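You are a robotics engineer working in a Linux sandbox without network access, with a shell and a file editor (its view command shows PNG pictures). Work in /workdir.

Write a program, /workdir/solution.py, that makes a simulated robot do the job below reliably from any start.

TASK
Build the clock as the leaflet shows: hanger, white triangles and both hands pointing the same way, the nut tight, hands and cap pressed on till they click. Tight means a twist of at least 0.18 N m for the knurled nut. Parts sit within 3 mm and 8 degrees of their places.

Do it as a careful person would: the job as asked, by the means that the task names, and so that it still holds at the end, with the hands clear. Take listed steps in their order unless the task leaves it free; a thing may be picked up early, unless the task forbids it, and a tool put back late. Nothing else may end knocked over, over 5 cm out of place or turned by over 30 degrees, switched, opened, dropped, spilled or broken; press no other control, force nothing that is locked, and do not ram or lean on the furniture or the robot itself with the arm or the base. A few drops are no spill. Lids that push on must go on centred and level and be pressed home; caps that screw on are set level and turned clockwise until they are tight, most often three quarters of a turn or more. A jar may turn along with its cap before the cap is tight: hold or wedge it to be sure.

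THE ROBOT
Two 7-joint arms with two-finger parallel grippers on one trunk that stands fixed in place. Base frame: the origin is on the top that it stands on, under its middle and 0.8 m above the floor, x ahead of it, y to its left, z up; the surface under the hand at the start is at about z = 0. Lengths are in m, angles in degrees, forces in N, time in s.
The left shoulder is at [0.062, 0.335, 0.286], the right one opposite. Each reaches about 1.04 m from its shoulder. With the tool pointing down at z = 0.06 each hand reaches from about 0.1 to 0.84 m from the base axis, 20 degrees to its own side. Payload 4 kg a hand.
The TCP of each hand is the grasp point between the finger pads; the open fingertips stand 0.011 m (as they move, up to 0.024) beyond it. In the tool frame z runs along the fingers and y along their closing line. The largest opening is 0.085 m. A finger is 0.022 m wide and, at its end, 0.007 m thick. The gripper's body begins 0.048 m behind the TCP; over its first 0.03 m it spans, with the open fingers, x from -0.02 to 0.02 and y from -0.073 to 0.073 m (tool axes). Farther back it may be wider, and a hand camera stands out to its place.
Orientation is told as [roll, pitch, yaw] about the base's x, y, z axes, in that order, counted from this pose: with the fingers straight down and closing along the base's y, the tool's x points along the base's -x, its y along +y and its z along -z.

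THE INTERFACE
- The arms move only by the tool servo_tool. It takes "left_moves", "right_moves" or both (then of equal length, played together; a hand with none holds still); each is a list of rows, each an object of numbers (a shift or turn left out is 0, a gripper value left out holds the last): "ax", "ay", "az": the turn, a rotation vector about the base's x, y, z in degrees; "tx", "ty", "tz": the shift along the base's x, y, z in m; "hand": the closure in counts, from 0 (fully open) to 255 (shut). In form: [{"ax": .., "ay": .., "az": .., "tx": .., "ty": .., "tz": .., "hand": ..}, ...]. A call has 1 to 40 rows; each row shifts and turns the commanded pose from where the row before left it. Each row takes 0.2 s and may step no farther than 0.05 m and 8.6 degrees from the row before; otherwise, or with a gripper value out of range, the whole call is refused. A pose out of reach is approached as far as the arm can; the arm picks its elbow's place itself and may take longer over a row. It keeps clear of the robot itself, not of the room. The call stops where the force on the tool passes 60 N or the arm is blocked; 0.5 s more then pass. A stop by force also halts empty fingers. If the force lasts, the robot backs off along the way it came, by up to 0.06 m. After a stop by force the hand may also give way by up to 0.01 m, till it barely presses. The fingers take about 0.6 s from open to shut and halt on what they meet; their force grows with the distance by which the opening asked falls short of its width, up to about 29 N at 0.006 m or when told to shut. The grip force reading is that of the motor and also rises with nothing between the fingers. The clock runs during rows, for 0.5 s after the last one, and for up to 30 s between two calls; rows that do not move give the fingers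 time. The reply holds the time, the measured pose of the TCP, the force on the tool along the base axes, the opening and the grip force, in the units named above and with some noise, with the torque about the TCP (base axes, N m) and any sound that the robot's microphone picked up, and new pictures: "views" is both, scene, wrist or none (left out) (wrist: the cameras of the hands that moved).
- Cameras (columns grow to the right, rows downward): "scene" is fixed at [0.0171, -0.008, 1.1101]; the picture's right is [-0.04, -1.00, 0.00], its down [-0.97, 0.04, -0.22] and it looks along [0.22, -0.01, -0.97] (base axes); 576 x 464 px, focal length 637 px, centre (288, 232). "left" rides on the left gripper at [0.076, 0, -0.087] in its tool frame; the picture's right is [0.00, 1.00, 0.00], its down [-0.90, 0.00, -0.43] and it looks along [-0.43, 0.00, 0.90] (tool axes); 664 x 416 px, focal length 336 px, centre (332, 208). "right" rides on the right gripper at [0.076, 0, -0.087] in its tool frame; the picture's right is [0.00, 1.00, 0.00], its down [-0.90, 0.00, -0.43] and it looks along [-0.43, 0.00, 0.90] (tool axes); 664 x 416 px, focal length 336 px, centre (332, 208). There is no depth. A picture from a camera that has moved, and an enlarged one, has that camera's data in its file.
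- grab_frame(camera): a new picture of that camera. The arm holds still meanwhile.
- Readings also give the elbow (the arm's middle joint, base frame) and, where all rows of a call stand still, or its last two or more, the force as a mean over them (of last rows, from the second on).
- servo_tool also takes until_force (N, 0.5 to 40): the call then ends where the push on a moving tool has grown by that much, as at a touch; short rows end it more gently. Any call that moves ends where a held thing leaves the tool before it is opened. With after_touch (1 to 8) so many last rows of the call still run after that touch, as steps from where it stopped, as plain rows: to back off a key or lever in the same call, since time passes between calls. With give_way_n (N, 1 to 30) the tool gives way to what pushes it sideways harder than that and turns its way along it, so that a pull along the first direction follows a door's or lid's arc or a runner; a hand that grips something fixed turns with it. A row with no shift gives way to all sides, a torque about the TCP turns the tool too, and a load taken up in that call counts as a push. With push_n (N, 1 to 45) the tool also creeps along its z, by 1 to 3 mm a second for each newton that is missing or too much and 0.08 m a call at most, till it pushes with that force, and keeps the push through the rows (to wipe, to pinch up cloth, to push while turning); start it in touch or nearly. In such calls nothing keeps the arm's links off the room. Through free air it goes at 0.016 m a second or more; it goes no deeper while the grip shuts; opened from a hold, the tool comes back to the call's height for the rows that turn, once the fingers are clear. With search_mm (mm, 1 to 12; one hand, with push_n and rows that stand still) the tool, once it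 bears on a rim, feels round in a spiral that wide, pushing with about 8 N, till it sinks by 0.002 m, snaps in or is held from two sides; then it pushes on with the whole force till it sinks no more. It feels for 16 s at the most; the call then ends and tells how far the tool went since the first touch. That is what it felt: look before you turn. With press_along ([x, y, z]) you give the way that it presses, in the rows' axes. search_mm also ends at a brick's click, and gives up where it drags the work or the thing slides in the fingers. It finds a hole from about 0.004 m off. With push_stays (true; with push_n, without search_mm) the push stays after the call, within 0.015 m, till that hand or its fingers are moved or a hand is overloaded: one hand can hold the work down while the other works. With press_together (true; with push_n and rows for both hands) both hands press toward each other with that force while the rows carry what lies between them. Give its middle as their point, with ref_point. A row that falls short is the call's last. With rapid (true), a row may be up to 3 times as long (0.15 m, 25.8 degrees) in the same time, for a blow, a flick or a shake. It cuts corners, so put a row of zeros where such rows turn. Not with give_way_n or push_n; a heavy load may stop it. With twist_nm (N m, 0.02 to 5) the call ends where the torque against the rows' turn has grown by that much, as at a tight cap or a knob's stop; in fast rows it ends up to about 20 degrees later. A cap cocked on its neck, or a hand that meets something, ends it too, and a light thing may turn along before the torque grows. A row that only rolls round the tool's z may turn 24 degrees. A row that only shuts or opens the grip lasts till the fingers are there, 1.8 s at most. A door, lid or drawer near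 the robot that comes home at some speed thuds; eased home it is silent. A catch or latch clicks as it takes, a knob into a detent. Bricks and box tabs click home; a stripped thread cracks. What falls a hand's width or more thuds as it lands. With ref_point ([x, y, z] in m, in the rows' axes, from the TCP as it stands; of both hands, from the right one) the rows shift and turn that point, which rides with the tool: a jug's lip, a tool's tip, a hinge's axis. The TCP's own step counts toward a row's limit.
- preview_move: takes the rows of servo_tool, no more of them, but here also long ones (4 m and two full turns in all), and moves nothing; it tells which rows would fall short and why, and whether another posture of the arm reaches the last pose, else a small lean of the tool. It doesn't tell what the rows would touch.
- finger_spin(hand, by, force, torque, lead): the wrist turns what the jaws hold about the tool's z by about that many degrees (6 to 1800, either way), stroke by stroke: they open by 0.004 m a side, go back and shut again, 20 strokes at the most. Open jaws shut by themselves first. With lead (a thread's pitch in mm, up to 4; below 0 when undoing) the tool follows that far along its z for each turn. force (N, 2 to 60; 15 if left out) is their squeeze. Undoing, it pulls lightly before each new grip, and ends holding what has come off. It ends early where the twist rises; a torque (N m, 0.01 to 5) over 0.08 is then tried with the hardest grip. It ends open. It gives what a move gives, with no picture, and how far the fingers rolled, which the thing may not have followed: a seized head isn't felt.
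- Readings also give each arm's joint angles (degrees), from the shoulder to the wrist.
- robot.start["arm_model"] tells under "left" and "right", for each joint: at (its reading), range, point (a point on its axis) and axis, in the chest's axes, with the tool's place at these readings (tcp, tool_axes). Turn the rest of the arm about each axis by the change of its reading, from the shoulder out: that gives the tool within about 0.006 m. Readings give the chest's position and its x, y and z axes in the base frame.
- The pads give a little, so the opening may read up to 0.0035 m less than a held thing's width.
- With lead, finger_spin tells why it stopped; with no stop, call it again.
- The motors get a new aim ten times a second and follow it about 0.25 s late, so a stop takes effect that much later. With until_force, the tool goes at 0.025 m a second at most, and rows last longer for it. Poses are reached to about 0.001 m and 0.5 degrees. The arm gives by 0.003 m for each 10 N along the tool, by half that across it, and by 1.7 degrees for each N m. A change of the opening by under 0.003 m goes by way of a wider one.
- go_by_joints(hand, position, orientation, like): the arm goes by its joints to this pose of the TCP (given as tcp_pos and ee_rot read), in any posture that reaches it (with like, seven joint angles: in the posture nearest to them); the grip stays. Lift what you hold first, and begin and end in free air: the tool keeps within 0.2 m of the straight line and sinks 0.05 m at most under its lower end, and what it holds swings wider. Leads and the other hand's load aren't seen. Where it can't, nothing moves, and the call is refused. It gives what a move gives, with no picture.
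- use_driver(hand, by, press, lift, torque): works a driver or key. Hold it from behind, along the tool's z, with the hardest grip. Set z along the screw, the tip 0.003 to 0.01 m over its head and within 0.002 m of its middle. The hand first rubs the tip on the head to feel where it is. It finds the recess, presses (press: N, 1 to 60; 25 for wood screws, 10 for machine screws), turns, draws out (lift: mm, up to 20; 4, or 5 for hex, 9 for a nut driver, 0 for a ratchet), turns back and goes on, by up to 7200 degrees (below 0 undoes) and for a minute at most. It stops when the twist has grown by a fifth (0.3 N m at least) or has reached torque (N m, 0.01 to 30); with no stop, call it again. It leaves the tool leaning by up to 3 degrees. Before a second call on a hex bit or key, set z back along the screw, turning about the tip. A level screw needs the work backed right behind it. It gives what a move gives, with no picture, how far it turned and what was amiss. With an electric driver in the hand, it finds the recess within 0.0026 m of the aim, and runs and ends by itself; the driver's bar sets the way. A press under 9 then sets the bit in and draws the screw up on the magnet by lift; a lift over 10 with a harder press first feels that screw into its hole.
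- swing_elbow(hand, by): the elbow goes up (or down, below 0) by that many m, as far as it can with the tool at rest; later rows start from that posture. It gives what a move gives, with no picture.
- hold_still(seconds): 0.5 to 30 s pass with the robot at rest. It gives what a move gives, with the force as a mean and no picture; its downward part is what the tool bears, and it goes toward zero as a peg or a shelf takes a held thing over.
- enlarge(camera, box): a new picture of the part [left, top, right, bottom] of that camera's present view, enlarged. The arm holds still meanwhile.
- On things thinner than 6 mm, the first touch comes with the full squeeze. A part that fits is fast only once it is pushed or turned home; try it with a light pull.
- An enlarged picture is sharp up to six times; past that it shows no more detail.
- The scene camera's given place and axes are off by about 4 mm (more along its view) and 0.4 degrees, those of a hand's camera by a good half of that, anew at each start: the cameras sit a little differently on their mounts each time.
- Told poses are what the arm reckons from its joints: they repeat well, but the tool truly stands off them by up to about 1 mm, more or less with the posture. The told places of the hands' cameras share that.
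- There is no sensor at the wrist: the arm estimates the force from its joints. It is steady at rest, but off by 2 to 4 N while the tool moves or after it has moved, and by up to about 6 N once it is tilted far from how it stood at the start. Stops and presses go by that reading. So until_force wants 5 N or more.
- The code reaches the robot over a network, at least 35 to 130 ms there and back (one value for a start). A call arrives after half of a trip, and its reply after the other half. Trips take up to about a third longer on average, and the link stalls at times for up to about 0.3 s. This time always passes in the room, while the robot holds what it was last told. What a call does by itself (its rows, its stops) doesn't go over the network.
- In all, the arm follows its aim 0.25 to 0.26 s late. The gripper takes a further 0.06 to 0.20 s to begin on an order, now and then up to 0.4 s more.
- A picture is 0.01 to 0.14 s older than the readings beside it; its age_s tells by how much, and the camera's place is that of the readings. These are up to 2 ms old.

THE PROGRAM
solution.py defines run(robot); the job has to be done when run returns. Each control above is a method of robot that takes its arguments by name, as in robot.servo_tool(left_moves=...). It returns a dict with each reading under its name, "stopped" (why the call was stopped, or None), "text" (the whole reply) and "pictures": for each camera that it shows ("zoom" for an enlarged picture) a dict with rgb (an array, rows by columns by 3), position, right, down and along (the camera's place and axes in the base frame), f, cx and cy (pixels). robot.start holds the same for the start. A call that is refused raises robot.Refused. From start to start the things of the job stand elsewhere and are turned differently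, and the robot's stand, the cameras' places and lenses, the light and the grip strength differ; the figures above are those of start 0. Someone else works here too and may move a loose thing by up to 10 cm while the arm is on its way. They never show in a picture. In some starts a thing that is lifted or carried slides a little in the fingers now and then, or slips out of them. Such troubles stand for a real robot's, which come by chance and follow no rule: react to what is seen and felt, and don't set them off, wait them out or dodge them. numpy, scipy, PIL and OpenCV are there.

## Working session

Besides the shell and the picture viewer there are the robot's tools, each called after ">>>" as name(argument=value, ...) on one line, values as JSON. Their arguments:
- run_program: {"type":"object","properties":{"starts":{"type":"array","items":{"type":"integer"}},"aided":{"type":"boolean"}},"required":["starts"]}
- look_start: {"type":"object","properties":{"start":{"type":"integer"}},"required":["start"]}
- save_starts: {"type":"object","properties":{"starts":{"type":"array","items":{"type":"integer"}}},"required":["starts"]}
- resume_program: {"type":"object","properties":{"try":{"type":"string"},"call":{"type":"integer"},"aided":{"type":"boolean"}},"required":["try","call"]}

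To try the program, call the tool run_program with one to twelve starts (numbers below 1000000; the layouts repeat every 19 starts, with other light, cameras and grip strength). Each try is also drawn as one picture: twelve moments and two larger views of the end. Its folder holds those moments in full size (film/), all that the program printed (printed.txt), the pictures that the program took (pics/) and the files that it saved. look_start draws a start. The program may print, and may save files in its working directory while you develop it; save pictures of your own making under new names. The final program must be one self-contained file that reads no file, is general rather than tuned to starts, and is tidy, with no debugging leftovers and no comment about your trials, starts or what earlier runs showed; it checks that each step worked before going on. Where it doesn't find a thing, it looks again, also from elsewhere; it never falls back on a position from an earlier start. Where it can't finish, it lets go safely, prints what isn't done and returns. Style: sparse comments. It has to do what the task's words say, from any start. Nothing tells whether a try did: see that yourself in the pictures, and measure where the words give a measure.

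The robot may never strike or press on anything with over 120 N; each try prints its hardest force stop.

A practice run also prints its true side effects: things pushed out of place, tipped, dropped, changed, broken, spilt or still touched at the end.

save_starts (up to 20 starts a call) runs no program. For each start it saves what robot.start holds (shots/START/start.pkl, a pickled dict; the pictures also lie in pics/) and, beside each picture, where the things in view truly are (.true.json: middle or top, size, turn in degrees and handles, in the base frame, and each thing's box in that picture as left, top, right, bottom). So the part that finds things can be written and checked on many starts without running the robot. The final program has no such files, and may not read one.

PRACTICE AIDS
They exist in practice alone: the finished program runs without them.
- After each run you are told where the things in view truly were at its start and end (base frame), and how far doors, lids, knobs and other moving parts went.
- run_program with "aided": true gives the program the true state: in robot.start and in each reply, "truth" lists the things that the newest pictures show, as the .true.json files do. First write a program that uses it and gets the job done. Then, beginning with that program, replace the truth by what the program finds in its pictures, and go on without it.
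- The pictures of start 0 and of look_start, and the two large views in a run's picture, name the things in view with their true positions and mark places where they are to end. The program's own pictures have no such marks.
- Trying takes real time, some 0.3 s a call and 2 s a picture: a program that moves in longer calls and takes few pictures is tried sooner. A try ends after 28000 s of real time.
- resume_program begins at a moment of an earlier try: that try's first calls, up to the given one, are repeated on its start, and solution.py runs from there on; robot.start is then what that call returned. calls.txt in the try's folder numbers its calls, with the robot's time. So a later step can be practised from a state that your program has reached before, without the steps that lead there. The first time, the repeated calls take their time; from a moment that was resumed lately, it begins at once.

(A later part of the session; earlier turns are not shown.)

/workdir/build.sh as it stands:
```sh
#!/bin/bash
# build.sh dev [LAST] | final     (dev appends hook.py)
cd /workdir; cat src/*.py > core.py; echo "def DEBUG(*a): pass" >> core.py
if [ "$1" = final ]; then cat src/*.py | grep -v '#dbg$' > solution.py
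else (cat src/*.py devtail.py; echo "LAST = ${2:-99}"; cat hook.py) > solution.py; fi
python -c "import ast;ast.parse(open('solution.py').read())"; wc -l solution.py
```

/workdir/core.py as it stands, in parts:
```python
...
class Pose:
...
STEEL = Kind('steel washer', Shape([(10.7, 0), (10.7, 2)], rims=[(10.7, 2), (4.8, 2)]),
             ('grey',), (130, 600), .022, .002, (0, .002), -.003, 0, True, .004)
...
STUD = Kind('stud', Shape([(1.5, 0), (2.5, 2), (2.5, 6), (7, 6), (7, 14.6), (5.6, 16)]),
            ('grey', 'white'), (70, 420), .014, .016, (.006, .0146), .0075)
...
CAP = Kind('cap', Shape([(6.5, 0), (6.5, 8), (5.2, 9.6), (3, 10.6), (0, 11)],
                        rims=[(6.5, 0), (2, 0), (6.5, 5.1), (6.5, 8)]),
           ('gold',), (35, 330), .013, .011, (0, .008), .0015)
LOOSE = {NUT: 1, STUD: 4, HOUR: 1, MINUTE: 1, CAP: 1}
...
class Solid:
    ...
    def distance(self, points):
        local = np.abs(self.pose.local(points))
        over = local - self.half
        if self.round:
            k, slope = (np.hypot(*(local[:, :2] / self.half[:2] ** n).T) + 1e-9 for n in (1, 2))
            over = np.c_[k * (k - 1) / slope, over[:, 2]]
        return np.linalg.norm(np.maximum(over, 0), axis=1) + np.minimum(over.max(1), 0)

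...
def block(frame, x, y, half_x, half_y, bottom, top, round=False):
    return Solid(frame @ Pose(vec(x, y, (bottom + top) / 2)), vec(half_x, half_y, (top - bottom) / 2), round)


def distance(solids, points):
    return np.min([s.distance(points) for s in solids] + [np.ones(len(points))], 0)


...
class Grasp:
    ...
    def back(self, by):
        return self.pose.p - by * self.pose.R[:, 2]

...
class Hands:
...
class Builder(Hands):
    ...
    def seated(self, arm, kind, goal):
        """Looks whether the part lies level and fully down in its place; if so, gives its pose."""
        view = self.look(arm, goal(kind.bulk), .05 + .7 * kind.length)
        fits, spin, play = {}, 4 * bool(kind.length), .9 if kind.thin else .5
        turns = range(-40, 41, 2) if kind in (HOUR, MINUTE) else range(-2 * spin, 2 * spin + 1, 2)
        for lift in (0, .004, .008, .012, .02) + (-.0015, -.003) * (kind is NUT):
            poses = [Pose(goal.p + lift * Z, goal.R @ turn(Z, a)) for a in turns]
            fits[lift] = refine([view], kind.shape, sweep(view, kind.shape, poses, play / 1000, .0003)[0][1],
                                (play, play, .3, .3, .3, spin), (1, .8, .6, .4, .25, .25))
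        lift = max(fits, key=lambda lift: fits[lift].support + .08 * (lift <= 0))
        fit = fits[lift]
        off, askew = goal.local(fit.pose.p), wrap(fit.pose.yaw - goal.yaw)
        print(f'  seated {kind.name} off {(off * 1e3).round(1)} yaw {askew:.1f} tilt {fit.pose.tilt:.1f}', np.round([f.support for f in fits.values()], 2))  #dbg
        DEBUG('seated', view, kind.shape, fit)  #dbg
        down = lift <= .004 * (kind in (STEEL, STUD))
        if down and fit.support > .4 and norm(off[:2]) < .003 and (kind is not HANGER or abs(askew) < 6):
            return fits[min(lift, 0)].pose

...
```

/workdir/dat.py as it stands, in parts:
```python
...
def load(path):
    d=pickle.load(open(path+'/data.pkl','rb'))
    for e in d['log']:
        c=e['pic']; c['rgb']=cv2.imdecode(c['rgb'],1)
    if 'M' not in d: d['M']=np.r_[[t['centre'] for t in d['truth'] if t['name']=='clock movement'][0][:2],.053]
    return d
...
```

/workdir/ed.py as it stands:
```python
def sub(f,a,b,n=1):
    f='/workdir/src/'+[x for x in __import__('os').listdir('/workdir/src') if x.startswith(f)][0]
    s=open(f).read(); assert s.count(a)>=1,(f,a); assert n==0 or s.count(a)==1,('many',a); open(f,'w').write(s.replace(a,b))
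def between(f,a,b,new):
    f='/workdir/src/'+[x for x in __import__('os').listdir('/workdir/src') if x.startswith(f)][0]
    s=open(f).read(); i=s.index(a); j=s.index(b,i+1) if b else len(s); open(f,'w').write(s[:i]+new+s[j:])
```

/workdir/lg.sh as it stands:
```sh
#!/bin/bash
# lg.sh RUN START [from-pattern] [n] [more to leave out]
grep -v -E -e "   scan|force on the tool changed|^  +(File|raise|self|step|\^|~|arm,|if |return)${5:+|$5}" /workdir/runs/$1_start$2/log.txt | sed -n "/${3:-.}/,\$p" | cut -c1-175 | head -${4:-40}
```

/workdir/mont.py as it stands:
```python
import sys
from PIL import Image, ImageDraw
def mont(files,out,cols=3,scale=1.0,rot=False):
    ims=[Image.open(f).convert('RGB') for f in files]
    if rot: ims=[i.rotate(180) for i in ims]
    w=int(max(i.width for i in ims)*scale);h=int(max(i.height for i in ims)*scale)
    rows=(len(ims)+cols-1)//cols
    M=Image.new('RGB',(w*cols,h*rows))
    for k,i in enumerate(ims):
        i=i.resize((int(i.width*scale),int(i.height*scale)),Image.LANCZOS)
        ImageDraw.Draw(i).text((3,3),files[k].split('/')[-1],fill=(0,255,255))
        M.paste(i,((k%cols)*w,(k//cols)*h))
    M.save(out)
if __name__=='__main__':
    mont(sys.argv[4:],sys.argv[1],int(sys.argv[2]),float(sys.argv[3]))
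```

```bash
cd /workdir; python - <<'EOF'
from ed import *
sub('f_job',"down = lift <= .004 * (kind in (STEEL, STUD))","down = lift <= .004 * (kind in (STEEL, STUD, CAP))")
EOF
for r in runs/036_start1* runs/035_start1*; do echo -n "${r##*/}: "; awk '/DONE squaring/,/DONE stud 4/' $r/log.txt | grep -E "insert|DONE stud" | awk '/insert/{n++; l=$2$3} /DONE/{printf "%d%s ", n, (n>1?l:""); n=0}'; echo; done; python - <<'EOF'
import glob
for f in sorted(glob.glob('/workdir/runs/037_*/calls.txt')):
    L=[l.split() for l in open(f)]
    print(f.split('/')[3],len(L),L[-1][1])
EOF
```

```text
036_start145: 1 1 1 1 
036_start146: 1 1 1 1 
036_start147: 1 1 1 1 
036_start148: 1 1 1 1 
036_start149: 1 1 1 1 
036_start150: 1 1 1 1 
036_start151: 1 1 1 1 
036_start152: 1 1 1 2(0,0) 
036_start153: 1 1 1 2(0,0) 
036_start154: 1 1 1 1 
036_start155: 1 1 1 1 
036_start156: 1 1 1 1 
035_start133: 
035_start134: 
035_start135: 
035_start136: 
035_start137: 
035_start138: 
035_start139: 
035_start140: 
035_start141: 
035_start142: 
035_start143: 
035_start144: 
037_start157 750 1353.9
037_start158 1605 2531.5
037_start159 270 382.1
037_start160 634 1184.0
037_start161 649 1092.1
037_start162 556 1135.5
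037_start163 644 1089.6
037_start165 657 1140.7
037_start171 814 1448.0
037_start172 645 1127.2
037_start173 633 1114.7
037_start175 647 1119.5
```

```bash
cd /workdir; python mont.py v/m.png 3 0.7 runs/037_start158/pics/{455,464,470,497,506,512,518,524,534}_zoom.png; cat runs/037_start158/pics/{464,506}_zoom.json
```

```text
{"position": [0.2823, -0.046, 0.1935], "right": [0.6399, 0.7684, 0.0031], "down": [0.6988, -0.5836, 0.4135], "along": [0.3197, -0.2624, -0.9105], "f": 1350.5, "cx": 322.7, "cy": -40.6, "age_s": 0.04}{"position": [0.2759, 0.0659, 0.1927], "right": [0.9995, 0.0314, 0.0049], "down": [0.0266, -0.9122, 0.4088], "along": [0.0173, -0.4085, -0.9126], "f": 1351.8, "cx": 320.3, "cy": -40.7, "age_s": 0.053}
```

View /workdir/v/m.png

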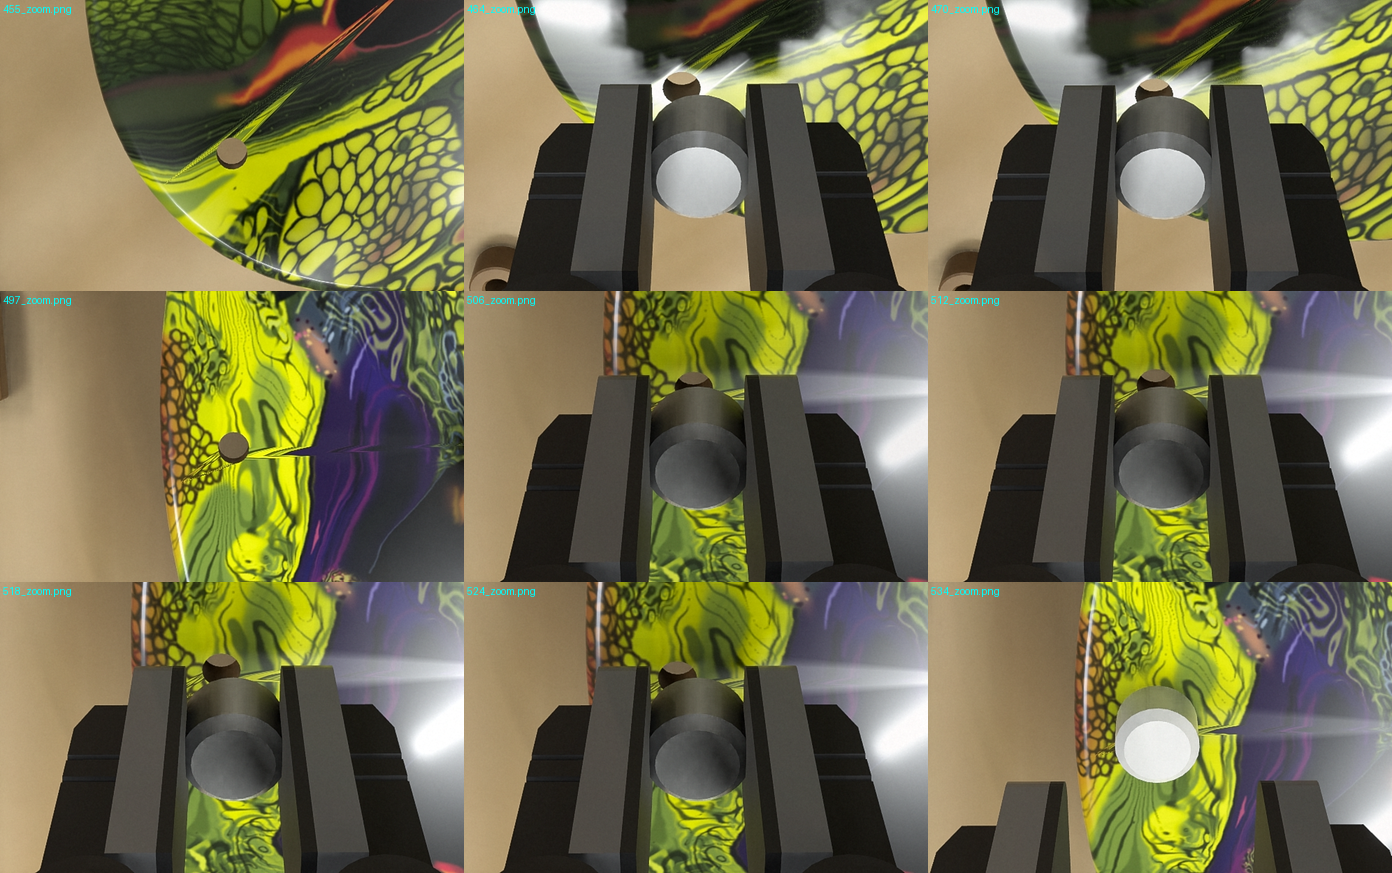

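```bash
cd /workdir; cat > hook.py <<'EOF'
_start = int(os.getcwd().split('start')[-1])
_plan, _grip, _push = plan_grasp, Hands.grip, Hands.push_out
_st = dict(pushed=0, spoiled=0)
def _near(bench, part): return part.kind in LOOSE and block(bench.frame, 0, 0, .041, .063, -1, 1).distance(part.middle[None])[0] < (.015 if _start % 19 == 7 else .04)
def plan_grasp(bench, arms, part, *a, **k):
    if _start != 159 and not _st['pushed'] and _near(bench, part) and any(p is part for p in bench.parts): return None
    return _plan(bench, arms, part, *a, **k)
def _grip2(self, part, grasp):
    if _start == 159 and not _st['spoiled'] and _near(self.bench, part):
        _st['spoiled'] = 1; grasp.pose = Pose(grasp.back(.0028), grasp.pose.R); print('SPOILED')
    return _grip(self, part, grasp)
def _push2(self, part):
    _st['pushed'] += 1
    return _push(self, part)
Hands.grip, Hands.push_out = _grip2, _push2
EOF
./build.sh dev 4; python - <<'EOF'
import json,glob
for s in range(19):
    t=json.load(open(glob.glob(f'/workdir/shots/{s}/pics/*scene*.true.json')[0]))
    t=t if isinstance(t,list) else t.get('things',t)
    mv=[x for x in t if 'movement' in x['name']]
    if not mv: print(s,'?'); continue
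    c=mv[0]['centre']; out=[]
    for x in t:
        if any(k in x['name'] for k in ('stud','nut','hand','centre cap')) and 'centre' in x:
            dx=abs(x['centre'][0]-c[0])-.041; dy=abs(x['centre'][1]-c[1])-.063
            d=(max(dx,0)**2+max(dy,0)**2)**.5
            if d<.04: out.append((x['name'],round(x['centre'][0]-c[0],3),round(x['centre'][1]-c[1],3),x['tilt']))
    print(s,out)
EOF
```

```text
2480 solution.py
0 ?
1 ?
2 ?
3 ?
4 ?
5 ?
6 [('hour stud', 0.016, 0.096, 0)]
7 [('hour stud', -0.075, -0.007, 0), ('knurled nut', -0.07, 0.064, 0)]
8 ?
9 ?
10 []
11 ?
12 []
13 [('hour stud', 0.064, 0.039, 0)]
14 ?
15 [('hour stud', 0.004, -0.083, 0)]
16 []
17 [('hour stud', -0.033, -0.098, 0)]
18 [('hour stud', 0.009, 0.08, 0), ('minute hand', -0.074, 0.056, 0)]
```

```bash
cd /workdir && ls && cat hook.py && wc -l src/*.py && cat build.sh
```

```text
__pycache__
build.sh
core.py
dat.py
dev.py
devtail.py
devtail_dbg.py
dv.py
ed.py
final_037.py
hook.py
hs.pkl
hs.py
known.pkl
lay.py
lg.sh
lint.py
mkset.py
mont.py
mounts.pkl
p1.py
p2.py
pics
pvD.pkl
runs
shots
solution.py
src
src_031
src_033
src_035
src_036
src_037
st.py
start0
syn.py
t_caph.py
t_hg.py
t_hold.py
t_hole.py
t_id.py
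t_ih.py
t_mc.py
t_pg.py
t_push.py
t_push2.py
t_pv.py
t_rec.py
t_roll.py
t_roll2.py
t_sd.py
t_shaft.py
t_shaft2.py
t_stir.py
t_stud.py
t_tri.py
t_up.py
t_wall.py
t_wall2.py
tl.py
tr.py
truth.py
v
vt.py
x_cap.py
_start = int(os.getcwd().split('start')[-1])
_plan, _grip, _push = plan_grasp, Hands.grip, Hands.push_out
_st = dict(pushed=0, spoiled=0)
def _near(bench, part): return part.kind in LOOSE and block(bench.frame, 0, 0, .041, .063, -1, 1).distance(part.middle[None])[0] < (.015 if _start % 19 == 7 else .04)
def plan_grasp(bench, arms, part, *a, **k):
    if _start != 159 and not _st['pushed'] and _near(bench, part) and any(p is part for p in bench.parts): return None
    return _plan(bench, arms, part, *a, **k)
def _grip2(self, part, grasp):
    if _start == 159 and not _st['spoiled'] and _near(self.bench, part):
        _st['spoiled'] = 1; grasp.pose = Pose(grasp.back(.0028), grasp.pose.R); print('SPOILED')
    return _grip(self, part, grasp)
def _push2(self, part):
    _st['pushed'] += 1
    return _push(self, part)
Hands.grip, Hands.push_out = _grip2, _push2
    88 src/a_base.py
   345 src/b_fit.py
   187 src/b_kit.py
   266 src/c_arm.py
   389 src/d_bench.py
   489 src/e_hands.py
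   651 src/f_job.py
  2415 total
#!/bin/bash
# build.sh dev [LAST] | final     (dev appends hook.py)
cd /workdir; cat src/*.py > core.py; echo "def DEBUG(*a): pass" >> core.py
if [ "$1" = final ]; then cat src/*.py | grep -v '#dbg$' > solution.py
else (cat src/*.py devtail.py; echo "LAST = ${2:-99}"; cat hook.py) > solution.py; fi
python -c "import ast;ast.parse(open('solution.py').read())"; wc -l solution.py
```

>>> run_program(starts=[159,140,151])

```text
start 159: the program ran to its end; ended at 424 s after 271 calls; force stops 0; side effects: none; picture: runs/040_start159/film.png
truly, at the start (base frame, m): clock hanger middle [0.453, 0.005, 0.018], turned 0.0 degrees; rubber washer middle [0.217, 0.12, 0.019], turned -90.0 degrees; poured clock face middle [0.4, 0.24, 0.062], turned -90.0 degrees; steel washer middle [0.217, 0.055, 0.018], turned -90.0 degrees; hour stud middle [0.136, -0.102, 0.008], turned 156.0 degrees; hour stud middle [0.19, 0.176, 0.017], turned -84.0 degrees; hour stud middle [0.26, 0.033, 0.017], turned 45.0 degrees; hour stud middle [0.339, 0.111, 0.017], turned -175.0 degrees; knurled nut middle [0.265, 0.104, 0.014], turned -146.0 degrees; minute hand middle [0.101, -0.007, 0.005], turned 131.0 degrees; centre cap middle [0.183, 0.044, 0.015], turned -109.0 degrees; cup of magenta paint middle [0.416, -0.222, 0.024], turned -90.0 degrees; clock movement middle [0.335, 0.04, 0.07], turned -90.0 degrees; cup of white paint middle [0.328, -0.236, 0.024], turned -50.0 degrees; clock leaflet middle [0.595, 0.1, 0.133], turned -90.0 degrees; cup of yellow paint middle [0.435, -0.325, 0.024], turned -160.0 degrees
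truly, at the end (base frame, m): clock hanger middle [0.359, 0.039, 0.054], turned -90.0 degrees; rubber washer middle [0.336, 0.039, 0.057], turned -109.0 degrees; poured clock face middle [0.4, 0.24, 0.062], turned -90.0 degrees; steel washer middle [0.217, 0.055, 0.018], turned -90.0 degrees; hour stud middle [0.136, -0.102, 0.008], turned 156.0 degrees; hour stud middle [0.19, 0.176, 0.017], turned -84.0 degrees; hour stud middle [0.216, -0.042, 0.017], turned 24.0 degrees; hour stud middle [0.255, 0.317, 0.016], turned 168.0 degrees; knurled nut middle [0.255, 0.18, 0.014], turned -135.0 degrees; hour hand middle [0.068, 0.056, 0.005], turned 120.0 degrees; minute hand middle [0.101, -0.007, 0.005], turned 131.0 degrees; centre cap middle [0.183, 0.044, 0.015], turned -109.0 degrees; wet coaster middle [0.285, 0.685, 0.063], turned 70.0 degrees; wet coaster middle [0.295, 0.555, 0.063], turned 110.0 degrees; yoghurt pot middle [0.285, 0.685, 0.03], turned 30.0 degrees; kitchen scale tare button middle [0.204, -0.575, 0.019], slid to -0.0 (shut 0.0, open 0.002)
truly, parts that move: blower switch slides from 0 (shut) to 9 (open) mm: 0 at the start, 0 to 0 on the way, 0 at the end; kitchen scale tare button slides from 0 (shut) to 2 (open) mm: -0 at the start, -0 to -0 on the way, -0 at the end
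all done 410.1 831

start 140: the program ran to its end; ended at 638 s after 422 calls; force stops 0; side effects: ck stud3 on the floor; picture: runs/040_start140/film.png
truly, at the start (base frame, m): clock hanger middle [0.453, 0.005, 0.018], turned 0.0 degrees; rubber washer middle [0.217, 0.12, 0.019], turned -90.0 degrees; poured clock face middle [0.4, 0.24, 0.062], turned -90.0 degrees; steel washer middle [0.217, 0.055, 0.018], turned -90.0 degrees; hour stud middle [0.136, -0.102, 0.008], turned 156.0 degrees; hour stud middle [0.19, 0.176, 0.017], turned -84.0 degrees; hour stud middle [0.26, 0.033, 0.017], turned 45.0 degrees; hour stud middle [0.339, 0.111, 0.017], turned -175.0 degrees; knurled nut middle [0.265, 0.104, 0.014], turned -146.0 degrees; minute hand middle [0.101, -0.007, 0.005], turned 131.0 degrees; centre cap middle [0.183, 0.044, 0.015], turned -109.0 degrees; cup of magenta paint middle [0.416, -0.222, 0.024], turned -90.0 degrees; clock leaflet middle [0.595, 0.1, 0.133], turned -90.0 degrees; clock movement middle [0.335, 0.04, 0.07], turned -90.0 degrees; clock kit board middle [0.335, 0.09, 0.03], turned -90.0 degrees; cup of white paint middle [0.328, -0.236, 0.024], turned -50.0 degrees
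truly, at the end (base frame, m): clock hanger middle [0.359, 0.04, 0.054], turned -90.0 degrees; rubber washer middle [0.336, 0.04, 0.057], turned -107.0 degrees; poured clock face middle [0.4, 0.239, 0.062], turned -90.0 degrees; steel washer middle [0.217, 0.055, 0.018], turned -90.0 degrees; hour stud middle [0.136, -0.102, 0.008], turned 156.0 degrees; hour stud middle [0.19, 0.176, 0.017], turned -84.0 degrees; hour stud middle [0.216, -0.121, 0.017], turned 44.0 degrees; knurled nut middle [0.216, -0.04, 0.014], turned -124.0 degrees; minute hand middle [0.101, -0.007, 0.005], turned 131.0 degrees; centre cap middle [0.183, 0.044, 0.015], turned -109.0 degrees; wet coaster middle [0.285, 0.685, 0.063], turned 70.0 degrees; wet coaster middle [0.295, 0.555, 0.063], turned 110.0 degrees; yoghurt pot middle [0.285, 0.685, 0.03], turned 30.0 degrees; kitchen scale tare button middle [0.204, -0.575, 0.019], slid to -0.0 (shut 0.0, open 0.002); yoghurt pot middle [0.295, 0.555, 0.03], turned 30.0 degrees; kitchen scale middle [0.29, -0.52, 0.009], turned -90.0 degrees
truly, parts that move: blower switch slides from 0 (shut) to 9 (open) mm: 0 at the start, 0 to 0 on the way, 0 at the end; kitchen scale tare button slides from 0 (shut) to 2 (open) mm: -0 at the start, -0 to -0 on the way, -0 at the end
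all done 628.3 1154

start 151: the program ran to its end; ended at 354 s after 204 calls; force stops 0; side effects: none; picture: runs/040_start151/film.png
truly, at the start (base frame, m): clock hanger middle [0.453, -0.145, 0.018], turned 0.0 degrees; rubber washer middle [0.217, -0.03, 0.019], turned -90.0 degrees; poured clock face middle [0.4, 0.09, 0.062], turned -90.0 degrees; steel washer middle [0.217, -0.095, 0.018], turned -90.0 degrees; hour stud middle [0.389, -0.235, 0.017], turned 15.0 degrees; hour stud middle [0.196, -0.266, 0.017], turned 10.0 degrees; hour stud middle [0.344, -0.03, 0.017], turned 87.0 degrees; hour stud middle [0.475, -0.263, 0.017], turned 99.0 degrees; knurled nut middle [0.073, -0.141, 0.005], turned -72.0 degrees; hour hand middle [0.329, 0.26, 0.005], turned -99.0 degrees; minute hand middle [0.261, -0.054, 0.014], turned -174.0 degrees; centre cap middle [0.135, -0.08, 0.006], turned 106.0 degrees; clock movement middle [0.335, -0.11, 0.07], turned -90.0 degrees; blower switch middle [0.49, 0.296, 0.043], slid to 0.0 (shut 0.0, open 0.009); clock leaflet middle [0.595, -0.05, 0.133], turned -90.0 degrees; mini blower middle [0.462, 0.345, 0.024], turned -90.0 degrees
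truly, at the end (base frame, m): clock hanger middle [0.357, -0.111, 0.054], turned -90.0 degrees; rubber washer middle [0.335, -0.11, 0.057], turned -84.0 degrees; poured clock face middle [0.4, 0.09, 0.062], turned -90.0 degrees; steel washer middle [0.217, -0.095, 0.018], turned -90.0 degrees; hour stud middle [0.389, -0.235, 0.017], turned 15.0 degrees; hour stud middle [0.196, -0.266, 0.017], turned 10.0 degrees; hour stud middle [0.255, 0.051, 0.016], turned 61.0 degrees; hour stud middle [0.475, -0.263, 0.017], turned 99.0 degrees; knurled nut middle [0.073, -0.141, 0.005], turned -72.0 degrees; hour hand middle [0.329, 0.26, 0.005], turned -99.0 degrees; minute hand middle [0.261, -0.054, 0.014], turned -174.0 degrees; centre cap middle [0.135, -0.08, 0.006], turned 106.0 degrees; wet coaster middle [0.285, 0.535, 0.063], turned 70.0 degrees; kitchen scale tare button middle [0.204, -0.725, 0.019], slid to -0.0 (shut 0.0, open 0.002); cup of black paint middle [0.235, -0.495, 0.043], turned -90.0 degrees; yoghurt pot middle [0.285, 0.535, 0.03], turned 30.0 degrees
truly, parts that move: blower switch slides from 0 (shut) to 9 (open) mm: 0 at the start, 0 to 0 on the way, 0 at the end; kitchen scale tare button slides from 0 (shut) to 2 (open) mm: -0 at the start, -0 to -0 on the way, -0 at the end
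all done 344.8 687
```

```bash
cd /workdir && ./lg.sh 040 159 'DONE rubber' 70; echo ======; ./lg.sh 040 140 'DONE rubber' 150
```

```text
DONE rubber washer 211.4 451 cpu 60
  grasp knurled nut right cost 0.4 direct True slant 0 yaw -11 open 0.038 p [0.2638 0.1034 0.034 ]
   spot knurled nut [0.2654 0.1027 0.009 ] s0.88 t0
  grasp knurled nut right cost 0.5 direct True slant 0 yaw -11 open 0.038 p [0.2654 0.1027 0.034 ]
   spot knurled nut [0.2652 0.1025 0.009 ] s0.85 t0
   gripped gap 0.0255 force 39.7 at [-0.0003  0.0003  0.0004]
   hand knurled nut was [ 0.3  0.  25.4] now [ 0.3  0.  25.4] steady z25.4 s0.44 free z26.1 s0.46 turn 0.4 gap 0.0255
   hand knurled nut was [ 0.3  0.  25.4] now [ 0.3  0.5 25.4] steady z25.2 s0.81 free z26.2 s0.82 turn 1.0 gap 0.0255
   hand knurled nut was [ 0.3  0.5 25.4] now [ 0.3  0.5 25.4] steady z25.3 s0.82 free z25.1 s0.73 turn 2.2 gap 0.0255
  set down knurled nut [0.2549 0.1792 0.009 ] tilt 0 short -0.0000
  grasp stud right cost 0.6 direct True slant 0 yaw 169 open 0.027 p [0.2588 0.0328 0.0404]
   spot stud [0.2603 0.0318 0.009 ] s0.85 t0
  grasp stud right cost 0.5 direct True slant 0 yaw 169 open 0.027 p [0.2603 0.0318 0.0404]
   spot stud [0.2603 0.0316 0.009 ] s0.95 t0
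   gripped gap 0.0139 force 27.9 at [-0.0003  0.0001 -0.0001]
   hand stud was [-0.4 -0.  31.3] now [ 0.6  0.5 31.3] steady z31.6 s0.70 free z31.7 s0.70 turn 0.0 gap 0.0139
   hand stud was [ 0.6  0.5 31.3] now [ 0.6  0.5 31.3] steady z31.6 s0.68 free z31.8 s0.68 turn 0.1 gap 0.0139
   hand stud was [ 0.6  0.5 31.3] now [ 0.6  0.5 31.3] steady z31.7 s0.72 free z31.3 s0.75 turn 1.7 gap 0.0139
  set down stud [ 0.2157 -0.0412  0.0099] tilt 0 short 0.0009
  grasp stud right cost 7.5 direct True slant 10 yaw 90 open 0.027 p [0.3351 0.1203 0.0429]
   spot stud [0.3391 0.1092 0.009 ] s0.93 t0
  grasp stud right cost 7.6 direct True slant 10 yaw 90 open 0.027 p [0.3369 0.119  0.0429]
   spot stud [0.339  0.1094 0.009 ] s0.90 t0
SPOILED
   gripped gap 0.0075 force 0.4 at [0.0004 0.0009 0.0012]
  shun 1
  grasp stud right cost 8.1 direct True slant 10 yaw 90 open 0.027 p [0.3368 0.1192 0.0429]
   alone [0.3446 0.1088 0.016 ] s0.87 t90 both [0.3439 0.1118 0.0207] s0.37/0.63 t90 base 31
   spot stud [0.3446 0.1088 0.016 ] s0.87 t90
  examine stud [0.3446 0.1088 0.016 ]
   alone [0.3442 0.1089 0.016 ] s0.78 t90 both [0.3434 0.107  0.0081] s0.36/0.58 t87 base 38
   spot stud [0.3442 0.1089 0.016 ] s0.78 t90
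   alone [0.3445 0.1091 0.016 ] s0.79 t90 both [0.3411 0.1105 0.0319] s0.41/0.53 t89 base 31
   spot stud [0.3445 0.1091 0.016 ] s0.79 t90
  push stud [0.3445 0.1091 0.016 ] ('right', array([0.316 , 0.1237, 0.0349]), array([ 0.6235, -0.2053, -0.7544]), array([0.045 , 0.0001, 0.    ]))
   pushed [0.0432 0.     0.0005] [-2.   1.5  0.7]
  grasp stud right cost 22.3 direct False slant 16 yaw -5 open 0.021 p [0.3994 0.1017 0.0375]
   spot stud [0.37   0.1074 0.016 ] s0.84 t90
  grasp stud right cost 30.0 direct False slant 0 yaw 44 open 0.029 p [0.3802 0.1074 0.0349]
   alone [0.3699 0.1075 0.016 ] s0.84 t90 both [0.3699 0.1074 0.0157] s0.83/0.84 t90 base 32
   spot stud [0.3699 0.1075 0.016 ] s0.84 t90
  grasp stud right cost 29.4 direct False slant 0 yaw 45 open 0.029 p [0.3801 0.1075 0.0349]
   alone [0.3697 0.1073 0.016 ] s0.88 t90 both [0.37   0.1073 0.0158] s0.76/0.77 t89 base 36
   spot stud [0.3697 0.1073 0.016 ] s0.88 t90
   gripped gap 0.0156 force 25.8 at [ 0.0005  0.0001 -0.0001]
   hand stud was [-7.8 -5.7 18.8] now [-7.8 -5.7 18.8] steady z18.7 s0.42 free z19.2 s0.53 turn 2.4 gap 0.0156
   hand stud was [-7.8 -5.7 18.8] now [-8.4 -7.4 19.2] steady z18.6 s0.47 free z17.8 s0.51 turn 3.2! gap 0.0156
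   hand stud was [-8.4 -7.4 19.2] now [-8.6 -7.3 19.2] steady z19.0 s0.50 free z18.1 s0.50 turn 0.1 gap 0.0156
  set down stud [0.2566 0.3268 0.0153] tilt 90 short -0.0007
DONE clearing round the movement 410.1 831 cpu 116
======
DONE rubber washer 213.6 422 cpu 26
  grasp knurled nut left cost 0.6 direct True slant 0 yaw 169 open 0.038 p [0.2659 0.1036 0.034 ]
   spot knurled nut [0.2651 0.1048 0.009 ] s0.83 t0
  grasp knurled nut left cost 0.5 direct True slant 0 yaw 169 open 0.038 p [0.2651 0.1048 0.034 ]
   spot knurled nut [0.2653 0.1046 0.009 ] s0.85 t0
   gripped gap 0.0257 force 44.1 at [-0.0001 -0.0003  0.0001]
   hand knurled nut was [-0.2 -0.  25.1] now [ 0.3 -0.1 25.1] steady z25.0 s0.77 free z26.3 s0.80 turn 1.5 gap 0.0257
   hand knurled nut was [ 0.3 -0.1 25.1] now [ 0.3 -0.1 25.1] steady z25.2 s0.76 free z26.3 s0.80 turn 1.4 gap 0.0257
   hand knurled nut was [ 0.3 -0.1 25.1] now [ 0.1 -0.  25.1] steady z24.8 s0.74 free z26.1 s0.80 turn 1.5 gap 0.0252
  set down knurled nut [ 0.2165 -0.0389  0.0098] tilt 0 short 0.0008
  grasp stud left cost 0.4 direct True slant 0 yaw -180 open 0.027 p [0.2607 0.0328 0.0404]
   spot stud [0.2607 0.0337 0.009 ] s0.96 t0
  grasp stud left cost 0.4 direct True slant 0 yaw 180 open 0.027 p [0.2607 0.0337 0.0404]
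   spot stud [0.2604 0.0334 0.009 ] s0.96 t0
   gripped gap 0.0137 force 31.4 at [ 0.0001 -0.0001  0.0001]
   hand stud was [-0.1 -0.  31.5] now [ 0.6 -0.  31.5] steady z31.6 s0.77 free z31.7 s0.76 turn 0.2 gap 0.0137
   hand stud was [ 0.6 -0.  31.5] now [ 0.6 -0.1 31.5] steady z31.6 s0.71 free z31.7 s0.71 turn 0.1 gap 0.0137
   hand stud was [ 0.6 -0.1 31.5] now [ 0.6 -0.1 31.5] steady z31.8 s0.78 free z32.0 s0.80 turn 0.7 gap 0.0137
  set down stud [ 0.2159 -0.1198  0.0099] tilt 1 short 0.0009
  examine stud [0.3397 0.1103 0.009 ]
   spot stud [0.3393 0.1112 0.009 ] s0.90 t0
  push stud [0.3393 0.1112 0.009 ] ('right', array([0.3074, 0.1268, 0.0347]), array([ 0.4331, -0.2499, -0.866 ]), array([ 0.045,  0.   , -0.   ]))
   pushed [0.0445 0.0008 0.0007] [-1.4  2.7 -0.2]
  grasp stud right cost 3.0 direct True slant 0 yaw 56 open 0.027 p [0.3798 0.1112 0.0443]
   spot stud [0.3686 0.1097 0.0094] s0.45 t14
  examine stud [0.3798 0.1112 0.009 ]
   spot stud [0.3594 0.1089 0.0159] s0.86 t90
   alone [0.359  0.1088 0.0158] s0.81 t89 both [0.3594 0.1089 0.0158] s0.63/0.36 t89 base 18
   spot stud [0.359  0.1088 0.0158] s0.81 t89
  grasp stud right cost 18.7 direct False slant 0 yaw 70 open 0.03 p [0.3711 0.1189 0.0348]
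   alone [0.3592 0.109  0.0159] s0.82 t90 both [0.3592 0.1089 0.0156] s0.72/0.81 t89 base 28
   spot stud [0.3592 0.109  0.0158] s0.81 t89
  grasp stud right cost 18.5 direct False slant 0 yaw 70 open 0.03 p [0.3713 0.1191 0.0348]
   alone [0.3592 0.1092 0.0158] s0.85 t90 both [0.359  0.1089 0.0157] s0.70/0.75 t91 base 34
   spot stud [0.3592 0.1092 0.0158] s0.85 t90
   gripped gap 0.0113 force 17.9 at [-0.0006  0.0009  0.0001]
   hand stud was [-14.3  -6.9  19. ] now [-14.3  -6.9  19. ] steady z19.1 s0.25 free z19.6 s0.27 turn 0.2 gap 0.0113
   hand stud was [-14.3  -6.9  19. ] now [-14.3  -6.9  19. ] steady z18.9 s0.32 free z20.9 s0.39 turn 17.2! gap 0.0108
the stud slipped out of the right hand
   stop servo_tool stopped in row 1 (right hand): the held thing left the tool; the commanded pose is now the measured one
   short 28 left hand would fall short: row 26, 27 (row 26: joint 6 at its end (1 is at the shoulder); short by 0.023 m and 2.0 degrees; another posture of the arm reaches the
   short 21 left hand would fall short: row 1, 2, 3 (row 1: joint 6 at its end (1 is at the shoulder); short by 0.025 m and 0.0 degrees; another posture of the arm reaches the
   short 25 right hand would fall short: row 23, 24 (row 23: joint 6 at its end (1 is at the shoulder); short by 0.008 m and 1.0 degrees; another posture of the arm reaches th
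   short 21 right hand would fall short: row 1, 2 (row 1: joint 6 at its end (1 is at the shoulder); short by 0.011 m and 0.0 degrees; another posture of the arm reaches the l
DONE clearing round the movement 628.3 1154 cpu 115
```

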